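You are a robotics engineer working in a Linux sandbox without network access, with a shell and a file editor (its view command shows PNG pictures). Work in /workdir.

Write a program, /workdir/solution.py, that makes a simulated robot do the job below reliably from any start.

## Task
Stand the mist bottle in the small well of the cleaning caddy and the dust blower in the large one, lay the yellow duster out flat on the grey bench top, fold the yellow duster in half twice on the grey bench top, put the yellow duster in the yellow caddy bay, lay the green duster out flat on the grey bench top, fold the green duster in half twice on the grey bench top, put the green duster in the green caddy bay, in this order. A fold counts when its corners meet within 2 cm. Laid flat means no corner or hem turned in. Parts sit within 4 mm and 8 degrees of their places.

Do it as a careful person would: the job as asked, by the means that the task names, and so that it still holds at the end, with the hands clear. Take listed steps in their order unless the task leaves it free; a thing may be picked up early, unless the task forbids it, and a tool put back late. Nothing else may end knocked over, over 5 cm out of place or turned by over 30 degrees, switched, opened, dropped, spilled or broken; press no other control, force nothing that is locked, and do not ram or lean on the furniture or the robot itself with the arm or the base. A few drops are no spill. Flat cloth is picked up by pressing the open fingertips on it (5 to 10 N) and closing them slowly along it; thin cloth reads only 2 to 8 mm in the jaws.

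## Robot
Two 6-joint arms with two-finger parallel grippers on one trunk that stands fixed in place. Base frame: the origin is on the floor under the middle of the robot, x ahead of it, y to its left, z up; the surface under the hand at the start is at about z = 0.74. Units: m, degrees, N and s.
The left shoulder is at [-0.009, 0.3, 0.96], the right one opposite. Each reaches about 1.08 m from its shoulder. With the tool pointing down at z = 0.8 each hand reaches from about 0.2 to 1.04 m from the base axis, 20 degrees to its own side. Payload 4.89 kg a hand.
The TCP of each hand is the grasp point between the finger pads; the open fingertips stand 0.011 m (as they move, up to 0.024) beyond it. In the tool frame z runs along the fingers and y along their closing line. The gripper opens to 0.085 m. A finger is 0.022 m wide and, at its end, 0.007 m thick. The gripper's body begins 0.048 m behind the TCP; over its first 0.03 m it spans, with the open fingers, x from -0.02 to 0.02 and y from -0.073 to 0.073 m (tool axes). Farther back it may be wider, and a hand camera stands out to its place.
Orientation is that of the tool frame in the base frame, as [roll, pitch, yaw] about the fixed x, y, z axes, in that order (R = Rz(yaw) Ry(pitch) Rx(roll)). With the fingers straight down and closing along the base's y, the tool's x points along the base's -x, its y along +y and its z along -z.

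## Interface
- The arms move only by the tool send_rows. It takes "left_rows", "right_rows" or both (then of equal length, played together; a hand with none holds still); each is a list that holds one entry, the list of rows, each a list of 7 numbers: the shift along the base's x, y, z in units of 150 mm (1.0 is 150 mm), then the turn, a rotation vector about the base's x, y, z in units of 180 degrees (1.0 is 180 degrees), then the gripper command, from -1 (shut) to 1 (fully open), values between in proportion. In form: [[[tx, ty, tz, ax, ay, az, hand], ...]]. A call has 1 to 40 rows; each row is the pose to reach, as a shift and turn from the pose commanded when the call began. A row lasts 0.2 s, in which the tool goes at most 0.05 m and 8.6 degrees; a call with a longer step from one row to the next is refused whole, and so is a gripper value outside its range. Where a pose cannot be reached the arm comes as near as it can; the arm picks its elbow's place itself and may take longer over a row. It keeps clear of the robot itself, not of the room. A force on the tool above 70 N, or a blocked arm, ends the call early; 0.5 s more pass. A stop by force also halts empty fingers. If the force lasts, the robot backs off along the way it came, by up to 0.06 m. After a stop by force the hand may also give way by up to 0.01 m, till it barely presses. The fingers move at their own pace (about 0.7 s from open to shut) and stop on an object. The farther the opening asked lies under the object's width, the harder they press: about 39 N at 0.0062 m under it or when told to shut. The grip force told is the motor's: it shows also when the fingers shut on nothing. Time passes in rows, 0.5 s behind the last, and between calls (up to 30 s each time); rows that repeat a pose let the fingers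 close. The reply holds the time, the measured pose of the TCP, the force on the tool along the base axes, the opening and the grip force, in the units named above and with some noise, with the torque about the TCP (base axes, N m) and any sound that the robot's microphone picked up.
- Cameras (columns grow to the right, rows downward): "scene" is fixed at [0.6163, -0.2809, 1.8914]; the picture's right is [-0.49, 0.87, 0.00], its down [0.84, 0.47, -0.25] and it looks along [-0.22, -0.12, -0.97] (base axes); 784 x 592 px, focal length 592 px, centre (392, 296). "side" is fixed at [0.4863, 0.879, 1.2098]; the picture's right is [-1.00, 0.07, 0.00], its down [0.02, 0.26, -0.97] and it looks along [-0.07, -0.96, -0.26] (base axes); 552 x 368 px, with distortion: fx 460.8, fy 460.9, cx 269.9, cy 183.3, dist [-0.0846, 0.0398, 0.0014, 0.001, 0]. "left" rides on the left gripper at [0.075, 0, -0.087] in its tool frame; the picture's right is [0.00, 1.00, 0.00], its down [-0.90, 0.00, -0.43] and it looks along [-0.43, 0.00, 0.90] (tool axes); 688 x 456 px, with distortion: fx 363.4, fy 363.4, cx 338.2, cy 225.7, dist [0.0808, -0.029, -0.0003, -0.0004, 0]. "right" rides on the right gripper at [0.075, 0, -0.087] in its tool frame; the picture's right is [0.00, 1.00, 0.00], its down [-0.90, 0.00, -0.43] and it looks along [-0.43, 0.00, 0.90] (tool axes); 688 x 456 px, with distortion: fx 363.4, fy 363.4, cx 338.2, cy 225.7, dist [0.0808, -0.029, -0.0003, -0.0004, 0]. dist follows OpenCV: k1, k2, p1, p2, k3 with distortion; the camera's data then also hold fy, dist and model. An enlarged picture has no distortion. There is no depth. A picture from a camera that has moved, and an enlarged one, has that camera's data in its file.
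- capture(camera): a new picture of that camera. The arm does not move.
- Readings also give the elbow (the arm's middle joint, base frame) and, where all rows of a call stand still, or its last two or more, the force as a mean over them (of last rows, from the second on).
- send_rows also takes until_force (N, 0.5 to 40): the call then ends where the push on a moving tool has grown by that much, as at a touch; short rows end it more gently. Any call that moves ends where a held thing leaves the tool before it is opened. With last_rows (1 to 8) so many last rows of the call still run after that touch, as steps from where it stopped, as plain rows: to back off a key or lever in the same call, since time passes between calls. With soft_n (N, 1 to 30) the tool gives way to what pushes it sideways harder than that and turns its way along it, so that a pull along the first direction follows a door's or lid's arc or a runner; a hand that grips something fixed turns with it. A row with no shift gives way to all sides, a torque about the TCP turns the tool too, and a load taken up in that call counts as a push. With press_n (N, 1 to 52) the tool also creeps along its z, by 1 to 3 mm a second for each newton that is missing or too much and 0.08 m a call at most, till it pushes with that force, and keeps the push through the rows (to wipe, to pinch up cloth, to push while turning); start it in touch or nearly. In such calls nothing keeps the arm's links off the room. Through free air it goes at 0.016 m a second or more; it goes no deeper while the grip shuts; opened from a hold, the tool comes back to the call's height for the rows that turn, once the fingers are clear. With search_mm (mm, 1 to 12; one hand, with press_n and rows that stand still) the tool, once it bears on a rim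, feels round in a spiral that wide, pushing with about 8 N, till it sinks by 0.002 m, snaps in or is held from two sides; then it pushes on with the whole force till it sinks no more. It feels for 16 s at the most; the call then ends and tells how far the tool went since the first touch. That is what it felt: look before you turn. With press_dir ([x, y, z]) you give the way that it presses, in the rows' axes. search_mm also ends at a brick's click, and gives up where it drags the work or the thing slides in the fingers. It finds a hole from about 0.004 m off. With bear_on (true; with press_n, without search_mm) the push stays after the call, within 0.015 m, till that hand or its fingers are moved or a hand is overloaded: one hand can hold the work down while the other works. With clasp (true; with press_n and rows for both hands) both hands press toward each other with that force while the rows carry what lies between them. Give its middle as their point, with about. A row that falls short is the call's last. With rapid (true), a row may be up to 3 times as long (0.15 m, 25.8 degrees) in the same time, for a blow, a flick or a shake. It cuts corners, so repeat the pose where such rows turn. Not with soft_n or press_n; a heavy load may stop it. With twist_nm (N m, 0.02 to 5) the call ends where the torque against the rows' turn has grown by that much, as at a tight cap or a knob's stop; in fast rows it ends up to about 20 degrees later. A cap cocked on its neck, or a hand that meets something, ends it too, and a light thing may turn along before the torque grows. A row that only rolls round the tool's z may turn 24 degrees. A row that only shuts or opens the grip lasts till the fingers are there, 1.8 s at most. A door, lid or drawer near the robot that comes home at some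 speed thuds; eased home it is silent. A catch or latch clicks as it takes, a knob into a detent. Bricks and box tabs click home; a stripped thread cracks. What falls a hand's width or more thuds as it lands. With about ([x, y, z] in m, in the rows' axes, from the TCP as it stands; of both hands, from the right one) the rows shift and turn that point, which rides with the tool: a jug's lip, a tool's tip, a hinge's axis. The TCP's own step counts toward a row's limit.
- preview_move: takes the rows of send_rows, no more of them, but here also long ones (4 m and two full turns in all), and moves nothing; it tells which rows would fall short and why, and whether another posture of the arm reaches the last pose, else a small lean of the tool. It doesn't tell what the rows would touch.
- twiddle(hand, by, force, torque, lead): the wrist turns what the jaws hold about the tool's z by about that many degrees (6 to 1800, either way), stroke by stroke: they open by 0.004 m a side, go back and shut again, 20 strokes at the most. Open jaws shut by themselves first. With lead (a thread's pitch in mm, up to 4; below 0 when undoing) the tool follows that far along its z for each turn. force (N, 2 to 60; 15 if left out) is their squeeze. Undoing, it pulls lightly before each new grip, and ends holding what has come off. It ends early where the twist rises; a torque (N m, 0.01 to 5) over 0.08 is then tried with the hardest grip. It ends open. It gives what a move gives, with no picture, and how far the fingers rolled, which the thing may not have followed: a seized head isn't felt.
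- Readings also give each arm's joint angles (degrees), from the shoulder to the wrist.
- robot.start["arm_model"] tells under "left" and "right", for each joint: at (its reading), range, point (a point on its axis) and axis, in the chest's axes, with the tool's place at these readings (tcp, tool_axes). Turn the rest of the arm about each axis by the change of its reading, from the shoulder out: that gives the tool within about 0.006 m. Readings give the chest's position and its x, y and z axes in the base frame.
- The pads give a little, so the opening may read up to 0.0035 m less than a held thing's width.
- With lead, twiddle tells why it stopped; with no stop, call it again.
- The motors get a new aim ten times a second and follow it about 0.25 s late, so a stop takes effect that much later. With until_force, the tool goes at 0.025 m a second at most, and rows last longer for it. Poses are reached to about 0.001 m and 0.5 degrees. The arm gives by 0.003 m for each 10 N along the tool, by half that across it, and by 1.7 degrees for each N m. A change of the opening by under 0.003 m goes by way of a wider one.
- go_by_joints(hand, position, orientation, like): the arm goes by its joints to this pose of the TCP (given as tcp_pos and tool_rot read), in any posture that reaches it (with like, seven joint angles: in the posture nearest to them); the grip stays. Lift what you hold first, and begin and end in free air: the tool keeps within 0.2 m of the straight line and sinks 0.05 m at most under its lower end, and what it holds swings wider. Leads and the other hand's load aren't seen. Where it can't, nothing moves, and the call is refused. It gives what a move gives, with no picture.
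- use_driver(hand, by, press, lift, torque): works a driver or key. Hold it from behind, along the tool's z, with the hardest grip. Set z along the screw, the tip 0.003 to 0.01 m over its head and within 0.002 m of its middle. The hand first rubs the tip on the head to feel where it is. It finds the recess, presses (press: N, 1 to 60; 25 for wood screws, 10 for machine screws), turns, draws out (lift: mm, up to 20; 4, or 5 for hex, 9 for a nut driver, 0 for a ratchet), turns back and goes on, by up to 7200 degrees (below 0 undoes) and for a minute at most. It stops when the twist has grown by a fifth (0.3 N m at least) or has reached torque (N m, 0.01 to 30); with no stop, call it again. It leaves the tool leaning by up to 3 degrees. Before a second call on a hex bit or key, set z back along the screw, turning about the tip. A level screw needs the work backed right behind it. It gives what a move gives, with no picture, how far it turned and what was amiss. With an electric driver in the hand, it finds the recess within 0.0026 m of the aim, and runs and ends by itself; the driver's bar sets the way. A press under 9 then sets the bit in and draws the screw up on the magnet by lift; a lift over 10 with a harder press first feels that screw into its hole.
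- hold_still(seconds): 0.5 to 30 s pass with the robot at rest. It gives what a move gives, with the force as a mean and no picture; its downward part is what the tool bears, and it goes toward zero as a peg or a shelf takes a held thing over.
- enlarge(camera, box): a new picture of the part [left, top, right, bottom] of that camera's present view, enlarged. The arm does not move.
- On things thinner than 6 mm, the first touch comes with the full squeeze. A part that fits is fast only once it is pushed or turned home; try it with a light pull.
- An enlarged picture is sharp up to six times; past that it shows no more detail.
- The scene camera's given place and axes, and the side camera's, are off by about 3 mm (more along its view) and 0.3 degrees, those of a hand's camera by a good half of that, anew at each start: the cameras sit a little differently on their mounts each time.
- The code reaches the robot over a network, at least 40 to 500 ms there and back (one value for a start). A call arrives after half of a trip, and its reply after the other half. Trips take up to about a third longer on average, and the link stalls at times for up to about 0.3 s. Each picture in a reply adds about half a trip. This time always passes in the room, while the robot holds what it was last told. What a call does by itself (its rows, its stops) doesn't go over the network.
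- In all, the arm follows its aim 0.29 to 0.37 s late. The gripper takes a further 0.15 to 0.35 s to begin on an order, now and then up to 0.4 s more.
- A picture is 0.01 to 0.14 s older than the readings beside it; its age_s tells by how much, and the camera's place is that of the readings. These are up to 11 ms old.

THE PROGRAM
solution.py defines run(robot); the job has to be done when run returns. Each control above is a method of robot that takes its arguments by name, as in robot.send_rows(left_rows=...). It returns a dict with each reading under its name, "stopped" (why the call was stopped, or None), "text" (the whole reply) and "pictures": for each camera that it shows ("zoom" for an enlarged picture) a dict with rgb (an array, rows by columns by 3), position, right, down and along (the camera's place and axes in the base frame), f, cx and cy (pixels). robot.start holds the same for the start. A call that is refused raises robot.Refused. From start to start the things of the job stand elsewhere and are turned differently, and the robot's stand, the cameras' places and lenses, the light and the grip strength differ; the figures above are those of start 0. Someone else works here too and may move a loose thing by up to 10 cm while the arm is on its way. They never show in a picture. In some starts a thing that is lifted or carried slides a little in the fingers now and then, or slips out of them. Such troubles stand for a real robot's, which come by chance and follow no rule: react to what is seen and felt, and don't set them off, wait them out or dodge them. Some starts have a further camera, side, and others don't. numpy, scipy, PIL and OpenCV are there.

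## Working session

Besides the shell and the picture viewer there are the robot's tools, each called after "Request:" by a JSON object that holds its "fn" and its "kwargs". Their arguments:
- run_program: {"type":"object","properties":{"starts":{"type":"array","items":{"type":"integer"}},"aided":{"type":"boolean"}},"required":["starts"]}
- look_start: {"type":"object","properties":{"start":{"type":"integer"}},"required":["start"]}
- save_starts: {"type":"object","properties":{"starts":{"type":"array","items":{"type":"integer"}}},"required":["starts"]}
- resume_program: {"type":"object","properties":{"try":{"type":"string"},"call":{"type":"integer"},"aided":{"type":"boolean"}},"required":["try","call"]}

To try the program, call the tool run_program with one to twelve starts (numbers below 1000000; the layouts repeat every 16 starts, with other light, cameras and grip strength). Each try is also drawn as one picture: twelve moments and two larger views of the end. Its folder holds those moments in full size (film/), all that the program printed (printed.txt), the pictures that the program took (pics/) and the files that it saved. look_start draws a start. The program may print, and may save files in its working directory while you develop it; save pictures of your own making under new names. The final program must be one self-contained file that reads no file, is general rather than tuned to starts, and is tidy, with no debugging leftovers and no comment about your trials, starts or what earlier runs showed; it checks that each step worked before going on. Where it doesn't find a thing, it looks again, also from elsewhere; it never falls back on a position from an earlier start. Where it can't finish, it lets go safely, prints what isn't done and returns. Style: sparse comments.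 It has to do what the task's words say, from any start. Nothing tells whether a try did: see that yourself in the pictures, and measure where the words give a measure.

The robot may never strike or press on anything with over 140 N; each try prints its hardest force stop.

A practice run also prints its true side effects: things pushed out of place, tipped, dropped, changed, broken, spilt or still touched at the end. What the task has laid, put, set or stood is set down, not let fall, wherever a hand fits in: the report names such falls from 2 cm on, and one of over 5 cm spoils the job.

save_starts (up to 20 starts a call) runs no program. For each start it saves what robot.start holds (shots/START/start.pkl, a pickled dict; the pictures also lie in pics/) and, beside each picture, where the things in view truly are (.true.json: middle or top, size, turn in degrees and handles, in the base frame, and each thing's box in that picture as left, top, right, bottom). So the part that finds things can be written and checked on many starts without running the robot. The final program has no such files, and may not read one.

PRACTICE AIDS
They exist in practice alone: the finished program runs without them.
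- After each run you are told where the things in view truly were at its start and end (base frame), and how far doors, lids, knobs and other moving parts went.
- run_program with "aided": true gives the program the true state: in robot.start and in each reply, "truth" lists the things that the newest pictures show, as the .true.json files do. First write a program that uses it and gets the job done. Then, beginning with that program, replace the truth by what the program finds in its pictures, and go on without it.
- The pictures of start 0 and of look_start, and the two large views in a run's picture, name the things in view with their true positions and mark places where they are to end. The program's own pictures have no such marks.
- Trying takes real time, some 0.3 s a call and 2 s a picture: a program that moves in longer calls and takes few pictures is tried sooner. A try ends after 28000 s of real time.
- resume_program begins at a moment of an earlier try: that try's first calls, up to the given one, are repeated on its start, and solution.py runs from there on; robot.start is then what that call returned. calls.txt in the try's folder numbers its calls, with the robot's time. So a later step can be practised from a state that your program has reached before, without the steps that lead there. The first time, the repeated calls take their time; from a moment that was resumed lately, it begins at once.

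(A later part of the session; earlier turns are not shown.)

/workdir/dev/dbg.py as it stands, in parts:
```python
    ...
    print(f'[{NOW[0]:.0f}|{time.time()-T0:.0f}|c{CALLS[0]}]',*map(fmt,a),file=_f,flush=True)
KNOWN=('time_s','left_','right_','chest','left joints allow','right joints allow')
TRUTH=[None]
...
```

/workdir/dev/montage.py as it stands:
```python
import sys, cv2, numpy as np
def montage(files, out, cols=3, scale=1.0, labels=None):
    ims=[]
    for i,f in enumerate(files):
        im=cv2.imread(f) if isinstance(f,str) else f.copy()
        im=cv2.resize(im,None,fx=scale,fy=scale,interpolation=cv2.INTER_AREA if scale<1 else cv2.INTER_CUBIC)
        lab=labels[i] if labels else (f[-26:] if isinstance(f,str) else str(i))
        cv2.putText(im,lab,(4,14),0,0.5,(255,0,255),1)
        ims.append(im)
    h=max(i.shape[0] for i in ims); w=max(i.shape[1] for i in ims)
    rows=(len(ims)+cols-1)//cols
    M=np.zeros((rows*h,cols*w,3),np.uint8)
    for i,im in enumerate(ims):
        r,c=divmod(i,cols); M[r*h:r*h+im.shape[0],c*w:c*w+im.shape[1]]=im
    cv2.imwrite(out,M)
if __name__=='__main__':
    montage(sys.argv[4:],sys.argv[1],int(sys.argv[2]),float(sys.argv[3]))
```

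Request:
{"fn": "run_program", "kwargs": {"starts": [176,179,188,191,195,204,207,180,182,183,187,189], "aided": true}}

```text
start 176: the program ran to its end; ended at 203 s after 73 calls; force stops 0; side effects: none; picture: runs/023_start176/film.png
truly, at the start (base frame, m): mist bottle middle [0.444, -0.123, 0.8], turned -54.0 degrees; dust blower middle [0.593, -0.365, 0.799], turned -172.0 degrees; yellow duster middle [0.555, -0.772, 0.765]; grey bench top top [0.648, -0.227, 0.74], turned -90.0 degrees; yellow caddy bay top [0.585, -0.192, 0.744], turned -90.0 degrees; green duster middle [0.712, -0.797, 0.762]; green caddy bay top [0.392, -0.192, 0.744], turned -90.0 degrees; cleaning caddy middle [0.488, -0.155, 0.753], turned -90.0 degrees; teal t-shirt middle [0.607, 0.325, 0.774]; wash basket middle [0.51, 0.332, 0.775], turned -90.0 degrees
truly, at the end (base frame, m): mist bottle middle [0.336, -0.054, 0.8], turned -54.0 degrees; dust blower middle [0.428, -0.054, 0.803], turned -172.0 degrees; yellow duster middle [0.555, -0.772, 0.765]; grey bench top top [0.648, -0.227, 0.74], turned -90.0 degrees; yellow caddy bay top [0.584, -0.192, 0.744], turned -90.0 degrees; green duster middle [0.712, -0.797, 0.762]; green caddy bay top [0.391, -0.192, 0.744], turned -90.0 degrees; wash basket middle [0.51, 0.332, 0.775], turned -90.0 degrees; teal t-shirt middle [0.413, 0.34, 0.774]; cleaning caddy middle [0.488, -0.155, 0.753], turned -90.0 degrees; cloth tub middle [0.644, -0.78, 0.765], turned -99.0 degrees

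start 179: the program ran to its end; ended at 348 s after 129 calls; force stops 0; side effects: none; picture: runs/023_start179/film.png
truly, at the start (base frame, m): mist bottle middle [0.415, 0.121, 0.758], turned -88.0 degrees; dust blower middle [0.696, -0.403, 0.799], turned -126.0 degrees; yellow duster middle [0.513, -0.762, 0.765]; grey bench top top [0.648, -0.277, 0.74], turned -90.0 degrees; yellow caddy bay top [0.584, -0.242, 0.744], turned -90.0 degrees; green duster middle [0.669, -0.733, 0.762]; green caddy bay top [0.391, -0.242, 0.744], turned -90.0 degrees; cloth tub middle [0.599, -0.74, 0.765], turned -80.0 degrees; cleaning caddy middle [0.488, -0.205, 0.753], turned -90.0 degrees; teal t-shirt middle [0.607, 0.274, 0.774]; wash basket middle [0.51, 0.282, 0.775], turned -90.0 degrees; teal t-shirt middle [0.413, 0.29, 0.774]
truly, at the end (base frame, m): mist bottle middle [0.339, -0.104, 0.8], turned -8.0 degrees; dust blower middle [0.427, -0.104, 0.804], turned -128.0 degrees; yellow duster middle [0.513, -0.762, 0.765]; grey bench top top [0.648, -0.277, 0.74], turned -90.0 degrees; yellow caddy bay top [0.585, -0.242, 0.744], turned -90.0 degrees; green duster middle [0.669, -0.733, 0.762]; green caddy bay top [0.392, -0.242, 0.744], turned -90.0 degrees; teal t-shirt middle [0.607, 0.274, 0.774]; wash basket middle [0.51, 0.282, 0.775], turned -90.0 degrees; teal t-shirt middle [0.413, 0.29, 0.774]; cloth tub middle [0.599, -0.74, 0.765], turned -80.0 degrees; cleaning caddy middle [0.488, -0.205, 0.753], turned -90.0 degrees

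start 188: the program ran to its end; ended at 163 s after 68 calls; force stops 0; side effects: none; picture: runs/023_start188/film.png
truly, at the start (base frame, m): mist bottle middle [0.425, 0.108, 0.766], turned -68.0 degrees; dust blower middle [0.509, 0.191, 0.799], turned 46.0 degrees; yellow duster middle [0.595, -0.363, 0.765]; grey bench top top [0.598, -0.077, 0.74], turned -90.0 degrees; yellow caddy bay top [0.534, -0.042, 0.744], turned -90.0 degrees; green duster middle [0.438, -0.389, 0.762]; green caddy bay top [0.341, -0.042, 0.744], turned -90.0 degrees; cleaning caddy middle [0.438, -0.005, 0.753], turned -90.0 degrees; cloth tub middle [0.508, -0.383, 0.765], turned 99.0 degrees
truly, at the end (base frame, m): mist bottle middle [0.287, 0.094, 0.8], turned -117.0 degrees; dust blower middle [0.377, 0.094, 0.803], turned 45.0 degrees; yellow duster middle [0.595, -0.363, 0.765]; grey bench top top [0.598, -0.077, 0.74], turned -90.0 degrees; yellow caddy bay top [0.534, -0.043, 0.744], turned -90.0 degrees; green duster middle [0.438, -0.389, 0.762]; green caddy bay top [0.341, -0.044, 0.744], turned -90.0 degrees; teal t-shirt middle [0.557, 0.474, 0.774]; cloth tub middle [0.508, -0.383, 0.765], turned 99.0 degrees; wash basket middle [0.46, 0.482, 0.775], turned -90.0 degrees; teal t-shirt middle [0.363, 0.49, 0.774]

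start 191: the program ran to its end; ended at 470 s after 215 calls; force stops 0; side effects: none; picture: runs/023_start191/film.png
truly, at the start (base frame, m): mist bottle middle [0.458, -0.159, 0.8], turned -90.0 degrees; dust blower middle [0.64, 0.056, 0.76], turned -149.0 degrees; yellow duster middle [0.568, -0.743, 0.765]; grey bench top top [0.648, -0.227, 0.74], turned -90.0 degrees; yellow caddy bay top [0.585, -0.192, 0.744], turned -90.0 degrees; green duster middle [0.724, -0.774, 0.762]; green caddy bay top [0.392, -0.192, 0.744], turned -90.0 degrees; cleaning caddy middle [0.488, -0.155, 0.753], turned -90.0 degrees; cloth tub middle [0.656, -0.754, 0.765], turned -101.0 degrees; teal t-shirt middle [0.607, 0.325, 0.774]
truly, at the end (base frame, m): mist bottle middle [0.302, -0.082, 0.8], turned -100.0 degrees; dust blower middle [0.392, -0.075, 0.803], turned -168.0 degrees; yellow duster middle [0.568, -0.743, 0.765]; grey bench top top [0.648, -0.227, 0.74], turned -90.0 degrees; yellow caddy bay top [0.559, -0.199, 0.744], turned -85.0 degrees; green duster middle [0.724, -0.774, 0.762]; green caddy bay top [0.367, -0.216, 0.744], turned -85.0 degrees; teal t-shirt middle [0.607, 0.325, 0.774]; wash basket middle [0.51, 0.332, 0.775], turned -90.0 degrees; teal t-shirt middle [0.413, 0.34, 0.774]; cleaning caddy middle [0.46, -0.171, 0.753], turned -85.0 degrees; cloth tub middle [0.656, -0.754, 0.765], turned -101.0 degrees

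start 195: the program ran to its end; ended at 322 s after 136 calls; force stops 0; side effects: none; picture: runs/023_start195/film.png
truly, at the start (base frame, m): mist bottle middle [0.415, 0.122, 0.758], turned -88.0 degrees; dust blower middle [0.696, -0.403, 0.799], turned -126.0 degrees; yellow duster middle [0.513, -0.762, 0.765]; grey bench top top [0.648, -0.277, 0.74], turned -90.0 degrees; yellow caddy bay top [0.585, -0.242, 0.744], turned -90.0 degrees; green duster middle [0.67, -0.733, 0.762]; green caddy bay top [0.392, -0.242, 0.744], turned -90.0 degrees; cleaning caddy middle [0.488, -0.205, 0.753], turned -90.0 degrees; cloth tub middle [0.599, -0.74, 0.765], turned -80.0 degrees; teal t-shirt middle [0.607, 0.275, 0.774]; wash basket middle [0.51, 0.282, 0.775], turned -90.0 degrees
truly, at the end (base frame, m): mist bottle middle [0.415, 0.122, 0.758], turned -89.0 degrees; dust blower middle [0.435, -0.029, 0.799], turned -126.0 degrees; yellow duster middle [0.513, -0.762, 0.765]; grey bench top top [0.648, -0.277, 0.74], turned -90.0 degrees; yellow caddy bay top [0.585, -0.243, 0.744], turned -90.0 degrees; green duster middle [0.67, -0.733, 0.762]; green caddy bay top [0.392, -0.244, 0.744], turned -90.0 degrees; teal t-shirt middle [0.607, 0.275, 0.774]; wash basket middle [0.51, 0.283, 0.775], turned -90.0 degrees; teal t-shirt middle [0.413, 0.291, 0.774]; cloth tub middle [0.599, -0.74, 0.765], turned -80.0 degrees; cleaning caddy middle [0.488, -0.206, 0.753], turned -90.0 degrees

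start 204: the program ran to its end; ended at 321 s after 152 calls; force stops 1, the hardest at 87 N; side effects: none; picture: runs/023_start204/film.png
truly, at the start (base frame, m): mist bottle middle [0.425, 0.108, 0.766], turned -68.0 degrees; dust blower middle [0.509, 0.191, 0.799], turned 46.0 degrees; yellow duster middle [0.595, -0.363, 0.765]; grey bench top top [0.598, -0.077, 0.74], turned -90.0 degrees; yellow caddy bay top [0.534, -0.042, 0.744], turned -90.0 degrees; green duster middle [0.438, -0.389, 0.762]; green caddy bay top [0.341, -0.042, 0.744], turned -90.0 degrees; cleaning caddy middle [0.438, -0.005, 0.753], turned -90.0 degrees; cloth tub middle [0.509, -0.383, 0.765], turned 99.0 degrees
truly, at the end (base frame, m): mist bottle middle [0.289, 0.096, 0.8], turned -108.0 degrees; dust blower middle [0.416, 0.163, 0.799], turned -153.0 degrees; yellow duster middle [0.595, -0.363, 0.765]; grey bench top top [0.598, -0.077, 0.74], turned -90.0 degrees; yellow caddy bay top [0.535, -0.042, 0.744], turned -90.0 degrees; green duster middle [0.438, -0.389, 0.762]; green caddy bay top [0.342, -0.043, 0.744], turned -90.0 degrees; teal t-shirt middle [0.557, 0.475, 0.774]; cloth tub middle [0.509, -0.383, 0.765], turned 99.0 degrees; wash basket middle [0.46, 0.482, 0.775], turned -90.0 degrees; teal t-shirt middle [0.363, 0.49, 0.774]

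start 207: the program ran to its end; ended at 123 s after 59 calls; force stops 0; side effects: none; picture: runs/023_start207/film.png
truly, at the start (base frame, m): mist bottle middle [0.458, -0.159, 0.8], turned -90.0 degrees; dust blower middle [0.64, 0.056, 0.76], turned -149.0 degrees; yellow duster middle [0.568, -0.743, 0.765]; grey bench top top [0.648, -0.227, 0.74], turned -90.0 degrees; yellow caddy bay top [0.585, -0.192, 0.744], turned -90.0 degrees; green duster middle [0.724, -0.774, 0.762]; green caddy bay top [0.392, -0.192, 0.744], turned -90.0 degrees; cleaning caddy middle [0.488, -0.155, 0.753], turned -90.0 degrees
truly, at the end (base frame, m): mist bottle middle [0.339, -0.054, 0.8], turned -97.0 degrees; dust blower middle [0.64, 0.056, 0.76], turned -149.0 degrees; yellow duster middle [0.568, -0.743, 0.765]; grey bench top top [0.648, -0.227, 0.74], turned -90.0 degrees; yellow caddy bay top [0.585, -0.192, 0.744], turned -90.0 degrees; green duster middle [0.724, -0.774, 0.762]; green caddy bay top [0.392, -0.193, 0.744], turned -90.0 degrees; teal t-shirt middle [0.607, 0.325, 0.774]; wash basket middle [0.51, 0.332, 0.775], turned -90.0 degrees; teal t-shirt middle [0.413, 0.34, 0.774]; cleaning caddy middle [0.489, -0.156, 0.753], turned -90.0 degrees; cloth tub middle [0.656, -0.754, 0.765], turned -101.0 degrees

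start 180: the program ran to its end; ended at 169 s after 79 calls; force stops 0; side effects: none; picture: runs/023_start180/film.png
truly, at the start (base frame, m): mist bottle middle [0.456, -0.312, 0.796], turned -171.0 degrees; dust blower middle [0.534, -0.043, 0.811], turned 86.0 degrees; yellow duster middle [0.534, -0.71, 0.765]; grey bench top top [0.648, -0.227, 0.74], turned -90.0 degrees; yellow caddy bay top [0.585, -0.192, 0.744], turned -90.0 degrees; green duster middle [0.689, -0.746, 0.762]; green caddy bay top [0.392, -0.192, 0.744], turned -90.0 degrees; cloth tub middle [0.622, -0.724, 0.765], turned -103.0 degrees; cleaning caddy middle [0.488, -0.155, 0.753], turned -90.0 degrees
truly, at the end (base frame, m): mist bottle middle [0.338, -0.055, 0.8], turned -170.0 degrees; dust blower middle [0.429, -0.055, 0.803], turned 87.0 degrees; yellow duster middle [0.534, -0.71, 0.765]; grey bench top top [0.648, -0.227, 0.74], turned -90.0 degrees; yellow caddy bay top [0.585, -0.192, 0.744], turned -90.0 degrees; green duster middle [0.689, -0.746, 0.762]; green caddy bay top [0.392, -0.193, 0.744], turned -90.0 degrees; teal t-shirt middle [0.607, 0.325, 0.774]; wash basket middle [0.51, 0.332, 0.775], turned -90.0 degrees; teal t-shirt middle [0.413, 0.34, 0.774]; cloth tub middle [0.622, -0.724, 0.765], turned -103.0 degrees; cleaning caddy middle [0.488, -0.156, 0.753], turned -90.0 degrees

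start 182: the program ran to its end; ended at 127 s after 58 calls; force stops 0; side effects: none; picture: runs/023_start182/film.png
truly, at the start (base frame, m): mist bottle middle [0.475, -0.026, 0.8], turned -90.0 degrees; dust blower middle [0.513, 0.097, 0.811], turned -49.0 degrees; yellow duster middle [0.459, -0.617, 0.765]; grey bench top top [0.598, -0.077, 0.74], turned -90.0 degrees; yellow caddy bay top [0.535, -0.042, 0.744], turned -90.0 degrees; green duster middle [0.618, -0.629, 0.762]; green caddy bay top [0.342, -0.042, 0.744], turned -90.0 degrees; cloth tub middle [0.548, -0.618, 0.765], turned -94.0 degrees; cleaning caddy middle [0.438, -0.005, 0.753], turned -90.0 degrees
truly, at the end (base frame, m): mist bottle middle [0.288, 0.096, 0.8], turned -88.0 degrees; dust blower middle [0.376, 0.096, 0.803], turned -48.0 degrees; yellow duster middle [0.459, -0.617, 0.765]; grey bench top top [0.598, -0.077, 0.74], turned -90.0 degrees; yellow caddy bay top [0.534, -0.042, 0.744], turned -90.0 degrees; green duster middle [0.618, -0.629, 0.762]; green caddy bay top [0.341, -0.042, 0.744], turned -90.0 degrees; wash basket middle [0.46, 0.482, 0.775], turned -90.0 degrees; cloth tub middle [0.548, -0.618, 0.765], turned -94.0 degrees

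start 183: the program ran to its end; ended at 173 s after 65 calls; force stops 0; side effects: none; picture: runs/023_start183/film.png
truly, at the start (base frame, m): mist bottle middle [0.449, -0.263, 0.8], turned -133.0 degrees; dust blower middle [0.639, -0.169, 0.803], turned -139.0 degrees; yellow duster middle [0.427, -0.679, 0.765]; grey bench top top [0.648, -0.227, 0.74], turned -90.0 degrees; yellow caddy bay top [0.585, -0.192, 0.744], turned -90.0 degrees; green duster middle [0.58, -0.724, 0.762]; green caddy bay top [0.392, -0.192, 0.744], turned -90.0 degrees; cloth tub middle [0.514, -0.698, 0.765], turned -107.0 degrees; cleaning caddy middle [0.488, -0.155, 0.753], turned -90.0 degrees
truly, at the end (base frame, m): mist bottle middle [0.338, -0.054, 0.8], turned -134.0 degrees; dust blower middle [0.428, -0.054, 0.803], turned -139.0 degrees; yellow duster middle [0.427, -0.679, 0.765]; grey bench top top [0.648, -0.227, 0.74], turned -90.0 degrees; yellow caddy bay top [0.585, -0.192, 0.744], turned -90.0 degrees; green duster middle [0.58, -0.724, 0.762]; green caddy bay top [0.392, -0.192, 0.744], turned -90.0 degrees; teal t-shirt middle [0.607, 0.325, 0.774]; wash basket middle [0.51, 0.332, 0.775], turned -90.0 degrees; teal t-shirt middle [0.413, 0.34, 0.774]; cloth tub middle [0.514, -0.698, 0.765], turned -107.0 degrees; cleaning caddy middle [0.488, -0.155, 0.753], turned -90.0 degrees

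start 187: the program ran to its end; ended at 439 s after 216 calls; force stops 0; side effects: none; picture: runs/023_start187/film.png
truly, at the start (base frame, m): mist bottle middle [0.6, 0.062, 0.796], turned 178.0 degrees; dust blower middle [0.528, 0.019, 0.811], turned 148.0 degrees; yellow duster middle [0.342, -0.656, 0.765]; grey bench top top [0.598, -0.177, 0.74], turned -90.0 degrees; yellow caddy bay top [0.535, -0.142, 0.744], turned -90.0 degrees; green duster middle [0.5, -0.671, 0.762]; green caddy bay top [0.342, -0.142, 0.744], turned -90.0 degrees; cleaning caddy middle [0.438, -0.105, 0.753], turned -90.0 degrees; cloth tub middle [0.431, -0.658, 0.765], turned -95.0 degrees
truly, at the end (base frame, m): mist bottle middle [0.346, 0.09, 0.796], turned 177.0 degrees; dust blower middle [0.377, -0.012, 0.803], turned 149.0 degrees; yellow duster middle [0.342, -0.656, 0.765]; grey bench top top [0.598, -0.177, 0.74], turned -90.0 degrees; yellow caddy bay top [0.537, -0.146, 0.744], turned -89.0 degrees; green duster middle [0.5, -0.671, 0.762]; green caddy bay top [0.344, -0.15, 0.744], turned -89.0 degrees; teal t-shirt middle [0.557, 0.375, 0.774]; wash basket middle [0.46, 0.382, 0.775], turned -90.0 degrees; teal t-shirt middle [0.363, 0.39, 0.774]; cloth tub middle [0.431, -0.658, 0.765], turned -95.0 degrees; cleaning caddy middle [0.439, -0.111, 0.753], turned -89.0 degrees

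start 189: the program ran to its end; ended at 300 s after 111 calls; force stops 0; side effects: none; picture: runs/023_start189/film.png
truly, at the start (base frame, m): mist bottle middle [0.449, -0.048, 0.796], turned 102.0 degrees; dust blower middle [0.649, -0.386, 0.799], turned -50.0 degrees; yellow duster middle [0.649, -0.582, 0.765]; grey bench top top [0.648, -0.277, 0.74], turned -90.0 degrees; yellow caddy bay top [0.585, -0.242, 0.744], turned -90.0 degrees; green duster middle [0.493, -0.611, 0.762]; green caddy bay top [0.392, -0.242, 0.744], turned -90.0 degrees; cloth tub middle [0.563, -0.604, 0.765], turned 101.0 degrees; cleaning caddy middle [0.488, -0.205, 0.753], turned -90.0 degrees; socket frame middle [0.416, -0.572, 0.579], turned -90.0 degrees; processor middle [0.42, -0.49, 0.582], turned -90.0 degrees; security module middle [0.35, -0.545, 0.584], turned -90.0 degrees; wireless module middle [0.35, -0.485, 0.586], turned -90.0 degrees; boot stick middle [0.35, -0.655, 0.593], turned -90.0 degrees; beeper module middle [0.35, -0.6, 0.582], turned -90.0 degrees; chipset heat sink middle [0.416, -0.655, 0.58], turned -90.0 degrees
truly, at the end (base frame, m): mist bottle middle [0.338, -0.104, 0.8], turned 102.0 degrees; dust blower middle [0.415, -0.097, 0.805], turned -59.0 degrees; yellow duster middle [0.649, -0.582, 0.765]; grey bench top top [0.648, -0.277, 0.74], turned -90.0 degrees; yellow caddy bay top [0.585, -0.242, 0.744], turned -90.0 degrees; green duster middle [0.493, -0.611, 0.762]; green caddy bay top [0.392, -0.242, 0.744], turned -90.0 degrees; teal t-shirt middle [0.607, 0.275, 0.774]; wash basket middle [0.51, 0.282, 0.775], turned -90.0 degrees; cloth tub middle [0.563, -0.604, 0.765], turned 101.0 degrees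; teal t-shirt middle [0.413, 0.29, 0.774]; cleaning caddy middle [0.488, -0.205, 0.753], turned -90.0 degrees; processor middle [0.42, -0.49, 0.582], turned -90.0 degrees
```

```bash
cd /workdir; for s in 176 ; do echo == $s; grep -v "register\|caddy\|slack" runs/023_start$s/log.txt | cut -c1-250; done; for s in 179 191 195 204 207 180 187 189; do echo == $s;  grep "MISHAP\|DONE\|note\|TIGHT\|CRASH" runs/023_start$s/log.txt | sed 's/ left \[.*//' | cut -c1-200; done
```

```text
== 176
[7|19|c6] walls 0.9984 0.8818
[7|27|c6] tub 0.4133 [0.635,-0.775,0.74] -10.23
[7|40|c6] stock wall 1.038 -0.928 basket 0.6685 [0.474,0.328,0.74] mid -0.001 {yellow:[0.563,-0.781,0.74] green:[0.709,-0.791,0.74]} {mist bottle:(([0.44,-0.127,0.746] [0.026,0.023,0.999])) dust blower:(([0.59,-0.365,0.745] [0.027,-0.039,0.999]) ([0.
[7|40|c6] STEP mist bottle
[26|60|c9] inspect left 0.3038 [0.337,-0.066,0.94] [0.473,-0.01,0.94]
[26|69|c10] found mist bottle ((0.7715 [0.441,-0.125,0.742] [0.007,0.004,1.]) (0.5738 [0.394,-0.123,0.758] [0.989,-0.142,0.041])) (TRUE [0.444,-0.123,0.8] 0)
[26|69|c10] off [104.083,-66.825,-2.41]
[26|76|c10] plan 2224 0.07909 right (0.066 0.037 0 0.015 0) 0.069 [0.,0.,-1.] [-0.866,-0.5,-0.] -> [0.,0.,-1.] [-0.866,-0.5,-0.] z 0.877 views 0.2527 0
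[34|84|c12] own view 0.7994 [5.092,1.964,0.] (TRUE [0.444,-0.123,0.8] 0)
[39|87|c13] at right [0.4431, -0.1246, 0.8225] [-180.0, -0.1, -150.1] F[0.0, 1.1, 0.3] w=0.0691 ff=0.0
[42|89|c14] shut right [0.4431, -0.1245, 0.8228] [-179.9, -0.1, -150.0] F[0.05, 0.3, -0.11] w=0.0367 ff=41.4
[54|104|c19] inspect left 0.5567 [0.337,0.063,0.963] [0.453,-0.026,0.963]
[54|109|c20] in hand 0.8679 [1.254,-2.327,4.86] 1.509 (TRUE [0.339,-0.058,0.843] 1) well [0.34,-0.052,0.744]
[62|117|c22] lowered 0.04 0.0373 right [0.3351, -0.0553, 0.8227] [179.8, 0.0, -150.1] F[0.1, -1.0, -0.1] w=0.0367 ff=41.1
[73|127|c27] inspect left 0.3539 [0.46,-0.052,0.938] [0.371,0.065,0.938]
[73|130|c28] found mist bottle ((0.9129 [0.341,-0.05,0.745] [-0.009,-0.006,1.]) (0.5599 [0.324,-0.009,0.756] [0.184,-0.968,0.171])) (TRUE [0.336,-0.054,0.8] 0)
[73|130|c28] off [-0.304,2.378,0.612]
[73|130|c28] DONE mist bottle True
[73|130|c28] STEP dust blower
[83|139|c31] inspect left 0.294 [0.622,-0.251,0.939] [0.487,-0.307,0.939]
[83|143|c32] found dust blower ((0.9213 [0.589,-0.366,0.738] [0.007,-0.013,1.]) (0.7615 [0.567,-0.352,0.766] [0.841,-0.513,0.173])) (TRUE [0.593,-0.365,0.799] 0)
[83|143|c32] off [158.665,-314.076,-5.533]
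[83|145|c32] plan 1438 0.5025 right (0.044 0.05 42 0.012 0.084) 0.082 [-0.669,0.,-0.743] [-0.743,0.,0.669] -> [-0.669,0.,-0.743] [-0.743,0.,0.669] z 0.8489 views 0.3197 0
[91|153|c34] own view 0.8861 [2.774,1.182,0.] (TRUE [0.593,-0.365,0.799] 0)
[95|156|c35] at right [0.5999, -0.3672, 0.7893] [179.6, -42.3, -179.7] F[0.0, 0.1, 0.5] w=0.0818 ff=0.0
[98|158|c36] shut right [0.6003, -0.3671, 0.7899] [179.6, -42.3, -179.7] F[0.09, 0.43, 0.09] w=0.0491 ff=41.4
[108|170|c39]    note: left hand out of reach, approached as far as the arm can: row 13 (row 13: the arm would meet the other arm; short by 0.028 m and 1.0 degrees)
[108|170|c39] MISHAP out of reach left [0.324, -0.0562, 0.9601] [179.8, 21.2, -165.5] F[-0.2, 0.0, -0.6] w=0.0852 ff=0.0 right [0.4393, -0.054, 0.836] [179.9, -42.1, 179.8] F[-0.5, 0.2, -0.3] w=0.0491 ff=41.0
[118|181|c42] lowered 0.0783 0.0481 right [0.441, 0.0267, 0.7902] [179.9, -42.1, 179.8] F[0.6, -0.3, 1.1] w=0.0491 ff=41.8
[130|200|c50] walls 0.01729 1
[130|208|c50] tub 0.4669 [0.637,-0.775,0.74] -8.578
[130|219|c50] stock wall 0.852 -0.928 basket 0.8294 [0.508,0.328,0.74] mid -0.001001 {yellow:[0.557,-0.778,0.74] green:[0.706,-0.788,0.74]} {mist bottle:(([0.334,-0.059,0.746] [-0.004,0.022,1.])) dust blower:(([0.432,0.024,0.744] [0.007,-0.011,1.]) (
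[147|236|c53] inspect left 0.4581 [0.328,-0.037,0.938] [0.347,0.109,0.938]
[147|241|c54] found dust blower ((0.9346 [0.433,0.024,0.739] [0.01,-0.01,1.]) (0.7818 [0.409,0.01,0.769] [0.876,0.469,0.118])) (TRUE [0.434,0.027,0.799] 0)
[147|241|c54] off [7.543,81.493,-5.114]
[147|248|c54] plan 1585 0.5464 left (0.044 0.05 50 0.012 0.1) 0.082 [-0.663,0.383,-0.643] [-0.557,0.321,0.766] -> [-0.663,0.383,-0.643] [-0.557,0.321,0.766] z 0.8477 views 0.8668 4
[156|255|c56] own view 0.9391 [-4.407,3.158,0.] (TRUE [0.434,0.027,0.799] 0)
[160|259|c57] at left [0.4385, 0.022, 0.7926] [-179.9, -50.0, 149.6] F[0.2, -0.5, -0.5] w=0.0822 ff=0.0
[163|261|c58] shut left [0.4387, 0.0219, 0.793] [-180.0, -50.0, 149.7] F[0.17, -0.11, 0.08] w=0.0495 ff=41.5
[175|276|c63] inspect right 0.7852 [0.354,-0.039,0.99] [0.389,-0.123,0.99]
[175|279|c64] in hand 0.843 [-1.387,-3.836,1.954] 3.882 (TRUE [0.428,-0.06,0.842] 0) well [0.428,-0.055,0.744]
[182|287|c66] lowered 0.04 0.033 left [0.431, -0.0602, 0.8016] [175.3, -47.3, 153.5] F[-0.8, 1.2, -0.2] w=0.0495 ff=41.4
[196|303|c71] inspect left 0.4312 [0.323,0.005,0.938] [0.459,0.061,0.938]
[196|308|c72] found dust blower ((0.9404 [0.424,-0.053,0.746] [0.006,-0.012,1.]) (0.8119 [0.398,-0.037,0.776] [0.846,-0.505,0.17])) (TRUE [0.428,-0.054,0.803] 0)
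[196|308|c72] off [0.325,1.164,1.511]
[196|308|c72] DONE dust blower True
[196|308|c72] TIGHT ((0.4568 -0.0455 0.3451 0.3451) [0.56,0.439,1.] [0.56,-0.441,1.] beyond)
== 179
[54|77|c17]    note: left hand out of reach, approached as far as the arm can: row 13 (row 13: the arm would meet the other arm; short by 0.011 m and 0.0 degrees)
[78|120|c28] DONE mist bottle True
[117|162|c39]    note: left hand out of reach, approached as far as the arm can: row 13 (row 13: the arm would meet the other arm; short by 0.033 m and 2.0 degrees)
[117|162|c39] MISHAP out of reach
[222|309|c81] MISHAP no view within reach
[341|473|c128] DONE dust blower True
[341|474|c128] TIGHT ((0.4602 -0.0455 0.3448 0.3417) [0.56,0.393,1.] [0.56,-0.487,1.] beyond)
== 191
[101|171|c51] MISHAP the mist bottle does not go into its well
[214|346|c107] MISHAP the mist bottle does not go into its well
[298|449|c140] DONE mist bottle True
[380|561|c181] MISHAP the dust blower does not go into its well
[393|574|c186] TIGHT ((0.4577 -0.04023 0.4856 0.3465) [0.367,0.213,1.057] [0.435,-0.36,1.117] behind)
[463|660|c214] DONE dust blower True
== 195
[22|68|c10] MISHAP no hold on the mist bottle within reach
[48|97|c19] MISHAP the fingers met something
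[71|137|c28] MISHAP the fingers met something
[78|148|c32] DONE mist bottle False
[109|196|c43]    note: left hand out of reach, approached as far as the arm can: row 13 (row 13: the arm would meet the other arm; short by 0.026 m and 1.0 degrees)
[109|196|c43] MISHAP out of reach
[211|338|c92] MISHAP no view within reach
[279|430|c120] MISHAP no view within reach
[317|484|c135] DONE dust blower False
== 204
[64|119|c28] DONE mist bottle True
[87|146|c37]    note: stopped in row 4 (left hand): the held thing left the tool; the commanded pose is now the measured one
[87|146|c37] MISHAP stopped in row 4 (left hand): the held thing left the tool; the commanded pose is now the measured one
[155|264|c70]    note: right hand out of reach, approached as far as the arm can: row 3 (row 3: the arm would meet the other arm; short by 0.003 m and 5.0 degrees)
[170|294|c80]    note: stops so far: 1, the hardest at 87 N
[170|294|c80]    note: stopped in row 2 (right hand): the force on the tool passed its limit at 87 N (the readings are from after the stop); the commanded pose is now the measured one
[170|294|c80] MISHAP stopped in row 2 (right hand): the force on the tool passed its limit at 87 N (the readings are from after the stop); the commanded pose is now the measured one
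[173|298|c81]    note: stops so far: 1, the hardest at 87 N
[174|299|c82]    note: stops so far: 1, the hardest at 87 N
[175|300|c83]    note: stops so far: 1, the hardest at 87 N
[176|302|c84]    note: stops so far: 1, the hardest at 87 N
[178|303|c85]    note: stops so far: 1, the hardest at 87 N
[181|306|c86]    note: stops so far: 1, the hardest at 87 N
[184|311|c89]    note: stops so far: 1, the hardest at 87 N
[196|329|c92]    note: stops so far: 1, the hardest at 87 N
[199|333|c94]    note: stops so far: 1, the hardest at 87 N
[209|344|c96]    note: stops so far: 1, the hardest at 87 N
[212|349|c98]    note: stops so far: 1, the hardest at 87 N
[215|351|c99]    note: stops so far: 1, the hardest at 87 N
[216|353|c100]    note: stops so far: 1, the hardest at 87 N
[220|357|c101]    note: stops so far: 1, the hardest at 87 N
[223|360|c102]    note: stops so far: 1, the hardest at 87 N
[226|365|c104]    note: stops so far: 1, the hardest at 87 N
[229|371|c106]    note: stops so far: 1, the hardest at 87 N
[232|375|c107]    note: stops so far: 1, the hardest at 87 N
[233|377|c108]    note: stops so far: 1, the hardest at 87 N
[235|378|c109]    note: stops so far: 1, the hardest at 87 N
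[238|383|c111]    note: stops so far: 1, the hardest at 87 N
[240|387|c113]    note: stops so far: 1, the hardest at 87 N
[243|390|c114]    note: stops so far: 1, the hardest at 87 N
[245|392|c115]    note: stops so far: 1, the hardest at 87 N
[246|393|c116]    note: stops so far: 1, the hardest at 87 N
[249|398|c118]    note: stops so far: 1, the hardest at 87 N
[252|402|c120]    note: stops so far: 1, the hardest at 87 N
[254|406|c121]    note: stops so far: 1, the hardest at 87 N
[256|407|c122]    note: stops so far: 1, the hardest at 87 N
[257|409|c123]    note: stops so far: 1, the hardest at 87 N
[260|414|c125]    note: stops so far: 1, the hardest at 87 N
[263|419|c127]    note: stops so far: 1, the hardest at 87 N
[266|423|c128]    note: stops so far: 1, the hardest at 87 N
[268|424|c129]    note: stops so far: 1, the hardest at 87 N
[269|426|c130]    note: stops so far: 1, the hardest at 87 N
[272|431|c132]    note: stops so far: 1, the hardest at 87 N
[274|435|c134]    note: stops so far: 1, the hardest at 87 N
[278|439|c135]    note: stops so far: 1, the hardest at 87 N
[279|440|c136]    note: stops so far: 1, the hardest at 87 N
[279|440|c136] MISHAP the dust blower does not go into its well
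[282|444|c137]    note: stops so far: 1, the hardest at 87 N
[284|446|c138]    note: stops so far: 1, the hardest at 87 N
[289|451|c139]    note: stops so far: 1, the hardest at 87 N
[290|452|c140]    note: stops so far: 1, the hardest at 87 N
[292|454|c141]    note: stops so far: 1, the hardest at 87 N
[292|454|c141] TIGHT ((0.424 -0.001216 0.3347 0.3664) [0.394,0.355,1.154] [0.362,-0.206,1.142] behind)
[296|457|c142]    note: stops so far: 1, the hardest at 87 N
[299|462|c145]    note: stops so far: 1, the hardest at 87 N
[312|484|c148]    note: stops so far: 1, the hardest at 87 N
[315|488|c150]    note: stops so far: 1, the hardest at 87 N
[315|490|c151] DONE dust blower False
[321|494|c152]    note: stops so far: 1, the hardest at 87 N
== 207
[85|149|c42] DONE mist bottle True
[93|168|c46] MISHAP no hold on the dust blower within reach
[101|183|c50] MISHAP no hold on the dust blower within reach
[108|194|c54] MISHAP no hold on the dust blower within reach
[117|206|c58] DONE dust blower False
== 180
[113|185|c56] DONE mist bottle True
[163|258|c78] DONE dust blower True
== 187
[101|158|c51] MISHAP the mist bottle does not go into its well
[208|317|c107] MISHAP the mist bottle does not go into its well
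[316|477|c163] MISHAP the mist bottle does not go into its well
[355|530|c178] DONE mist bottle False
[423|617|c211] TIGHT ((0.5153 -0.001588 0.572 0.3335) [0.345,0.205,0.938] [0.56,-0.54,1.] behind)
[432|627|c215] DONE dust blower True
== 189
[73|126|c28] DONE mist bottle True
[109|167|c39]    note: left hand out of reach, approached as far as the arm can: row 13 (row 13: the arm would meet the other arm; short by 0.029 m and 1.0 degrees)
[109|167|c39] MISHAP out of reach
[182|283|c67] MISHAP no view within reach
[259|385|c95] MISHAP no view within reach
[260|388|c96]    note: right hand out of reach, approached as far as the arm can: row 2 (row 2: the arm would meet the other arm; short by 0.008 m and 1.0 degrees)
[261|389|c97]    note: left hand out of reach, approached as far as the arm can: row 1 (row 1: the arm would meet the other arm; short by 0.015 m and 0.0 degrees)
[263|391|c98]    note: left hand out of reach, approached as far as the arm can: row 2 (row 2: the arm would meet the other arm; short by 0.005 m and 0.0 degrees)
[267|395|c100] TIGHT ((-0.0259 0.1 0.09971 0.3784) [0.475,-0.081,0.886] [0.409,-0.119,0.993] mist bottle)
[294|439|c110] DONE dust blower False
```

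```bash
cd /workdir; sed -i "s/KNOWN=('time_s',/KNOWN=('stops so far','time_s',/" dev/dbg.py; grep -v "slack\|stock\|tub \|walls" runs/023_start187/log.txt | cut -c1-230 | sed -n 1,42p; echo;  grep  "in hand\|lowered\|off " runs/023_start191/log.txt | cut -c1-200 | head -40
```

```text
[6|12|c6] caddy 0.7572 [0.436,-0.106,0.74] -0.01977
[6|30|c6] STEP mist bottle
[25|44|c9] inspect left 0.2065 [0.478,0.061,0.935] [0.567,-0.055,0.935]
[25|47|c10] found mist bottle ((0.8747 [0.6,0.063,0.74] [-0.004,-0.002,1.]) (0.5371 [0.628,0.026,0.76] [-0.454,0.889,-0.055])) (TRUE [0.6,0.062,0.796] 0)
[25|47|c10] off [314.37,68.899,-3.944]
[25|49|c10] plan 1481 0.08153 left (0.066 0.037 0 0.015 0) 0.069 [0.,0.,-1.] [-0.707,0.707,0.] -> [0.,0.,-1.] [-0.707,0.707,0.] z 0.956 views 0.8897 0
[34|56|c12] own view 0.753 [-0.489,0.675,0.] (TRUE [0.6,0.062,0.796] 0)
[38|59|c13] at left [0.6007, 0.063, 0.8202] [-179.9, -0.2, 135.2] F[0.7, 0.8, 0.1] w=0.0695 ff=0.0
[40|61|c14] shut left [0.6007, 0.0629, 0.8203] [-179.9, -0.2, 135.2] F[-0.11, -0.15, 0.05] w=0.0368 ff=31.6
[54|77|c19] inspect right 0.8516 [0.317,-0.122,0.963] [0.402,-0.037,0.963]
[54|80|c20] caddy 0.8154 [0.441,-0.104,0.74] 0.2123
[54|80|c20]   register 0.8358 [-1.108,1.985,-4.103] 0.09798
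[54|81|c20]   register 0.7787 [0.5,1.168,-1.849] 0.07517
[54|81|c20] in hand 0.8371 [-2.641,-1.663,1.338] 0.913 (TRUE [0.286,-0.005,0.839] 0) well [0.29,-0.004,0.744]
[59|87|c22] lowered 0.04 0.0197 left [0.2882, -0.004, 0.8422] [179.8, 0.1, 134.5] F[-0.1, -0.6, -1.0] w=0.0368 ff=31.7
[64|95|c26] inspect right 0.6911 [0.407,-0.035,0.963] [0.321,-0.121,0.963]
[64|98|c27] caddy 0.8173 [0.441,-0.104,0.74] 0.2047
[64|99|c27]   register 0.7835 [-1.535,0.949,-3.183] -0.02191
[64|101|c27]   register 0.8361 [-1.114,1.921,-4.023] 0.06253
[64|102|c27] in hand 0.8335 [-1.641,0.756,-0.581] 0.7841 (TRUE [0.287,-0.003,0.838] 0) well [0.291,-0.004,0.744]
[69|107|c29] lowered 0.04 0.019 left [0.2889, -0.0047, 0.8436] [179.8, 0.1, 134.5] F[-0.6, 0.6, -0.2] w=0.0368 ff=31.6
[74|115|c33] inspect right 0.5784 [0.322,-0.121,0.963] [0.407,-0.036,0.963]
[74|118|c34] caddy 0.8193 [0.441,-0.104,0.74] 0.3396
[74|119|c34]   register 0.8355 [-1.214,1.879,-4.234] 0.3489
[74|120|c34]   register 0.7878 [-2.302,1.015,-3.852] -0.2853
[74|121|c34] in hand 0.8443 [-1.029,1.51,-1.051] 0.4909 (TRUE [0.288,-0.004,0.839] 0) well [0.29,-0.005,0.744]
[80|127|c36] lowered 0.04 0.0185 left [0.2887, -0.0054, 0.8452] [179.8, 0.2, 134.5] F[0.0, 0.0, -1.2] w=0.0368 ff=32.3
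[85|134|c40] inspect right 0.6927 [0.407,-0.036,0.963] [0.321,-0.121,0.963]
[85|136|c41] caddy 0.8122 [0.441,-0.104,0.74] 0.2882
[85|136|c41]   register 0.7856 [-0.712,1.057,-3.242] -0.1282
[85|136|c41]   register 0.838 [-0.979,1.871,-4.086] 0.1973
[85|137|c41] in hand 0.8418 [1.004,-0.307,0.783] 0.8562 (TRUE [0.29,-0.006,0.84] 0) well [0.29,-0.005,0.744]
[90|142|c43] lowered 0.04 0.0199 left [0.2875, -0.0058, 0.8435] [179.9, 0.2, 134.5] F[-0.5, -0.2, -1.2] w=0.0368 ff=31.4
[95|149|c47] inspect right 0.6826 [0.321,-0.121,0.963] [0.407,-0.036,0.963]
[95|151|c48] caddy 0.8152 [0.441,-0.105,0.74] 0.3966
[95|151|c48]   register 0.8333 [-1.028,1.885,-4.41] 0.2723
[95|151|c48]   register 0.7856 [-0.657,0.866,-2.908] 0.1982
[95|151|c48] in hand 0.8351 [-0.34,-0.723,1.059] 0.5943 (TRUE [0.289,-0.006,0.84] 0) well [0.29,-0.006,0.744]
[100|157|c50] lowered 0.04 0.0207 left [0.2888, -0.0045, 0.8422] [179.9, 0.1, 134.5] F[-1.1, 0.6, -1.2] w=0.0368 ff=31.8
[101|158|c51] MISHAP the mist bottle does not go into its well left [0.2895, -0.006, 0.8631] [179.8, 0.2, 134.5] F[-0.9, -0.1, -0.3] w=0.0368 ff=31.9 right [0.407, -0.0365, 0.9628] [-179.8, 22.2, -14.9] F[0.1, 0.4, -0.5] w=0.0852 
[113|170|c54] lowered 0.1038 0.0433 left [0.3489, 0.0979, 0.8205] [179.8, 0.2, 134.5] F[0.7, 0.0, -0.3] w=0.0368 ff=31.8
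[122|186|c62] caddy 0.732 [0.436,-0.107,0.74] 0.09242

[24|63|c10] off [117.245,-103.023,1.541]
[48|102|c20] in hand 0.8374 [1.039,-0.153,-0.061] 1.069 (TRUE [0.34,-0.055,0.839] 1) well [0.338,-0.055,0.744]
[54|107|c22] lowered 0.04 0.0187 left [0.338, -0.0553, 0.8467] [-180.0, 0.2, 134.6] F[0.3, 0.2, -0.5] w=0.0371 ff=26.9
[60|118|c27] in hand 0.8445 [-1.067,0.998,-1.45] 0.5329 (TRUE [0.338,-0.055,0.839] 1) well [0.338,-0.055,0.744]
[65|123|c29] lowered 0.04 0.0214 left [0.3377, -0.0551, 0.8456] [-180.0, 0.2, 134.6] F[-0.7, -0.2, -0.6] w=0.0371 ff=26.8
[71|132|c34] in hand 0.8487 [0.084,-0.085,1.447] 1.081 (TRUE [0.339,-0.056,0.84] 1) well [0.338,-0.055,0.744]
[77|138|c36] lowered 0.04 0.021 left [0.3379, -0.0555, 0.8457] [-180.0, 0.2, 134.6] F[-0.1, -0.7, -0.9] w=0.0371 ff=26.6
[83|148|c41] in hand 0.8435 [-1.106,0.191,-0.017] 0.9798 (TRUE [0.338,-0.055,0.839] 1) well [0.338,-0.055,0.744]
[88|154|c43] lowered 0.04 0.0202 left [0.3385, -0.0545, 0.8455] [-180.0, 0.2, 134.6] F[-0.2, -0.3, -1.4] w=0.0371 ff=27.0
[94|164|c48] in hand 0.8385 [-0.989,0.624,-0.271] 1.248 (TRUE [0.338,-0.056,0.839] 1) well [0.338,-0.056,0.744]
[100|170|c50] lowered 0.04 0.0211 left [0.3386, -0.0553, 0.8456] [-180.0, 0.1, 134.6] F[0.0, 0.6, -1.3] w=0.0371 ff=26.1
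[113|184|c54] lowered 0.1067 0.0432 left [0.3787, 0.0126, 0.8235] [-180.0, 0.2, 134.6] F[-0.4, 0.5, 0.8] w=0.0371 ff=27.1
[137|236|c66] off [38.455,69.955,-2.782]
[161|266|c76] in hand 0.8451 [0.872,-1.85,-1.329] 1.588 (TRUE [0.34,-0.058,0.838] 0) well [0.338,-0.056,0.744]
[166|272|c78] lowered 0.04 0.0187 left [0.3373, -0.0555, 0.8469] [-179.9, 0.0, 134.9] F[0.3, -0.1, -1.7] w=0.037 ff=27.0
[172|283|c83] in hand 0.8467 [0.111,1.298,-0.685] 1.681 (TRUE [0.339,-0.056,0.838] 0) well [0.338,-0.057,0.744]
[178|289|c85] lowered 0.04 0.0208 left [0.3366, -0.0559, 0.8447] [-179.9, 0.0, 134.9] F[0.1, 0.3, -1.6] w=0.037 ff=27.3
[184|299|c90] in hand 0.8386 [-2.258,-0.262,0.48] 1.719 (TRUE [0.337,-0.058,0.839] 0) well [0.338,-0.058,0.744]
[189|306|c92] lowered 0.04 0.0205 left [0.3376, -0.0568, 0.8448] [-180.0, -0.1, 134.9] F[0.6, 0.4, -1.7] w=0.0359 ff=26.7
[195|320|c97] in hand 0.8478 [-0.971,1.447,-0.898] 1.671 (TRUE [0.338,-0.057,0.838] 0) well [0.338,-0.058,0.744]
[201|326|c99] lowered 0.04 0.0209 left [0.3366, -0.0569, 0.8449] [-180.0, 0.0, 134.9] F[-0.5, -0.5, -0.9] w=0.0359 ff=27.2
[207|338|c104] in hand 0.8483 [-2.014,-0.594,-0.845] 1.644 (TRUE [0.338,-0.059,0.839] 0) well [0.338,-0.058,0.744]
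[213|344|c106] lowered 0.04 0.0209 left [0.3372, -0.0575, 0.8447] [180.0, -0.1, 134.9] F[-1.2, 0.4, -0.5] w=0.0359 ff=27.0
[226|360|c110] lowered 0.1054 0.0424 left [0.377, 0.0115, 0.823] [-179.9, 0.1, 134.9] F[0.2, 0.1, 0.9] w=0.0359 ff=27.3
[253|396|c122] off [37.443,71.923,-2.562]
[277|426|c132] in hand 0.8472 [0.491,-1.627,-0.34] 1.293 (TRUE [0.339,-0.06,0.838] 0) well [0.337,-0.059,0.744]
[284|434|c134] lowered 0.04 0.0381 left [0.3379, -0.0589, 0.827] [180.0, 0.0, 135.0] F[-0.2, -0.3, 0.4] w=0.0364 ff=26.2
[298|449|c140] off [0.782,2.148,0.276]
[308|463|c144] off [214.125,120.536,19.876]
[336|500|c154] in hand 0.8167 [24.751,16.291,17.218] 4.155 (TRUE [0.427,-0.055,0.802] 169) well [0.406,-0.077,0.744]
[344|513|c159] in hand 0.7805 [9.754,-9.802,-2.118] 9.071 (TRUE [0.4,-0.058,0.786] 135) well [0.391,-0.075,0.744]
[353|525|c164] in hand 0.803 [-1.431,-0.272,0.073] 4.49 (TRUE [0.389,-0.047,0.788] 137) well [0.391,-0.076,0.744]
[357|529|c166] lowered 0.04 0.0072 left [0.3846, -0.0575, 0.8159] [168.9, 42.4, 97.2] F[0.6, -0.4, -0.2] w=0.0492 ff=26.1
[363|539|c171] in hand 0.8163 [-2.697,-2.691,0.31] 6.283 (TRUE [0.39,-0.046,0.791] 132) well [0.391,-0.076,0.744]
[368|544|c173] lowered 0.04 0.0103 left [0.384, -0.0571, 0.8144] [161.2, 39.1, 92.2] F[0.4, -0.2, -0.4] w=0.0488 ff=26.1
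[374|555|c178] in hand 0.822 [-2.794,0.251,-1.616] 3.903 (TRUE [0.391,-0.044,0.793] 127) well [0.392,-0.075,0.744]
[379|560|c180] lowered 0.04 0.0128 left [0.3853, -0.0577, 0.8135] [156.4, 38.6, 89.1] F[1.4, -0.7, 1.4] w=0.0488 ff=25.5
[390|571|c184] lowered 0.0657 0.0197 left [0.4243, 0.0106, 0.806] [156.5, 38.5, 89.2] F[-0.1, 0.2, 0.3] w=0.0488 ff=25.2
[415|604|c196] off [41.296,43.694,26.832]
[445|640|c206] in hand 0.8531 [-5.042,-1.243,2.11] 2.699 (TRUE [0.388,-0.079,0.842] 2) well [0.391,-0.076,0.744]
```

```bash
cd /workdir; grep -v "slack\|stock\|tub \|walls\|register\|caddy" runs/023_start191/log.txt | sed -n '/STEP dust/,$p' | cut -c1-260 | head -12; ls runs/023_start191/ | tr '\n' ' '; d=runs/023_start191; python3 dev/montage.py /tmp/m.png 3 1 $d/S03.png $d/S04.png $d/S05.png $d/S19.png $d/S20.png $d/S21.png $d/S22.png $d/S23.png $d/S24.png
```

```text
[298|449|c140] STEP dust blower
[308|461|c143] inspect left 0.4297 [0.699,0.144,0.914] [0.554,0.125,0.914]
[308|463|c144] found dust blower ((0.8952 [0.64,0.061,0.762] [-0.049,-0.997,0.063]) (0.8939 [0.641,0.061,0.762] [-0.08,-0.994,0.069])) (TRUE [0.64,0.056,0.76] 97)
[308|463|c144] off [214.125,120.536,19.876]
[308|467|c144] plan 809 2.002 left (0.044 0.05 42 0.012 0.084) 0.082 [0.034,0.699,-0.714] [0.035,0.713,0.7] -> [0.173,-0.646,-0.743] [-0.192,0.718,-0.669] z 0.8489 views 0.563 10
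[317|475|c146] own view 0.7409 [-0.136,-0.627,0.] (TRUE [0.64,0.056,0.76] 97)
[321|478|c147] at left [0.6367, 0.0095, 0.7743] [-179.9, -44.4, 87.1] F[-0.1, -1.0, 0.9] w=0.0837 ff=0.1
[324|481|c148] shut left [0.6367, 0.0094, 0.7745] [-179.9, -44.4, 87.1] F[0.04, 0.18, -0.11] w=0.0492 ff=26.8
[336|497|c153] inspect right 0.4885 [0.394,-0.176,0.963] [0.53,-0.12,0.963]
[336|500|c154] in hand 0.8167 [24.751,16.291,17.218] 4.155 (TRUE [0.427,-0.055,0.802] 169) well [0.406,-0.077,0.744]
[344|511|c158] inspect right 0.4047 [0.51,-0.138,0.963] [0.375,-0.194,0.963]
[344|513|c159] in hand 0.7805 [9.754,-9.802,-2.118] 9.071 (TRUE [0.4,-0.058,0.786] 135) well [0.391,-0.075,0.744]
S01.png S02.png S03.png S04.png S05.png S06.png S07.png S08.png S09.png S10.png S11.png S12.png S13.png S14.png S15.png S16.png S17.png S18.png S19.png S20.png S21.png S22.png S23.png S24.png S25.png S26.png S27.png S28.png S29.png calls.txt film film.png log.txt pics printed.txt solution.py 
```

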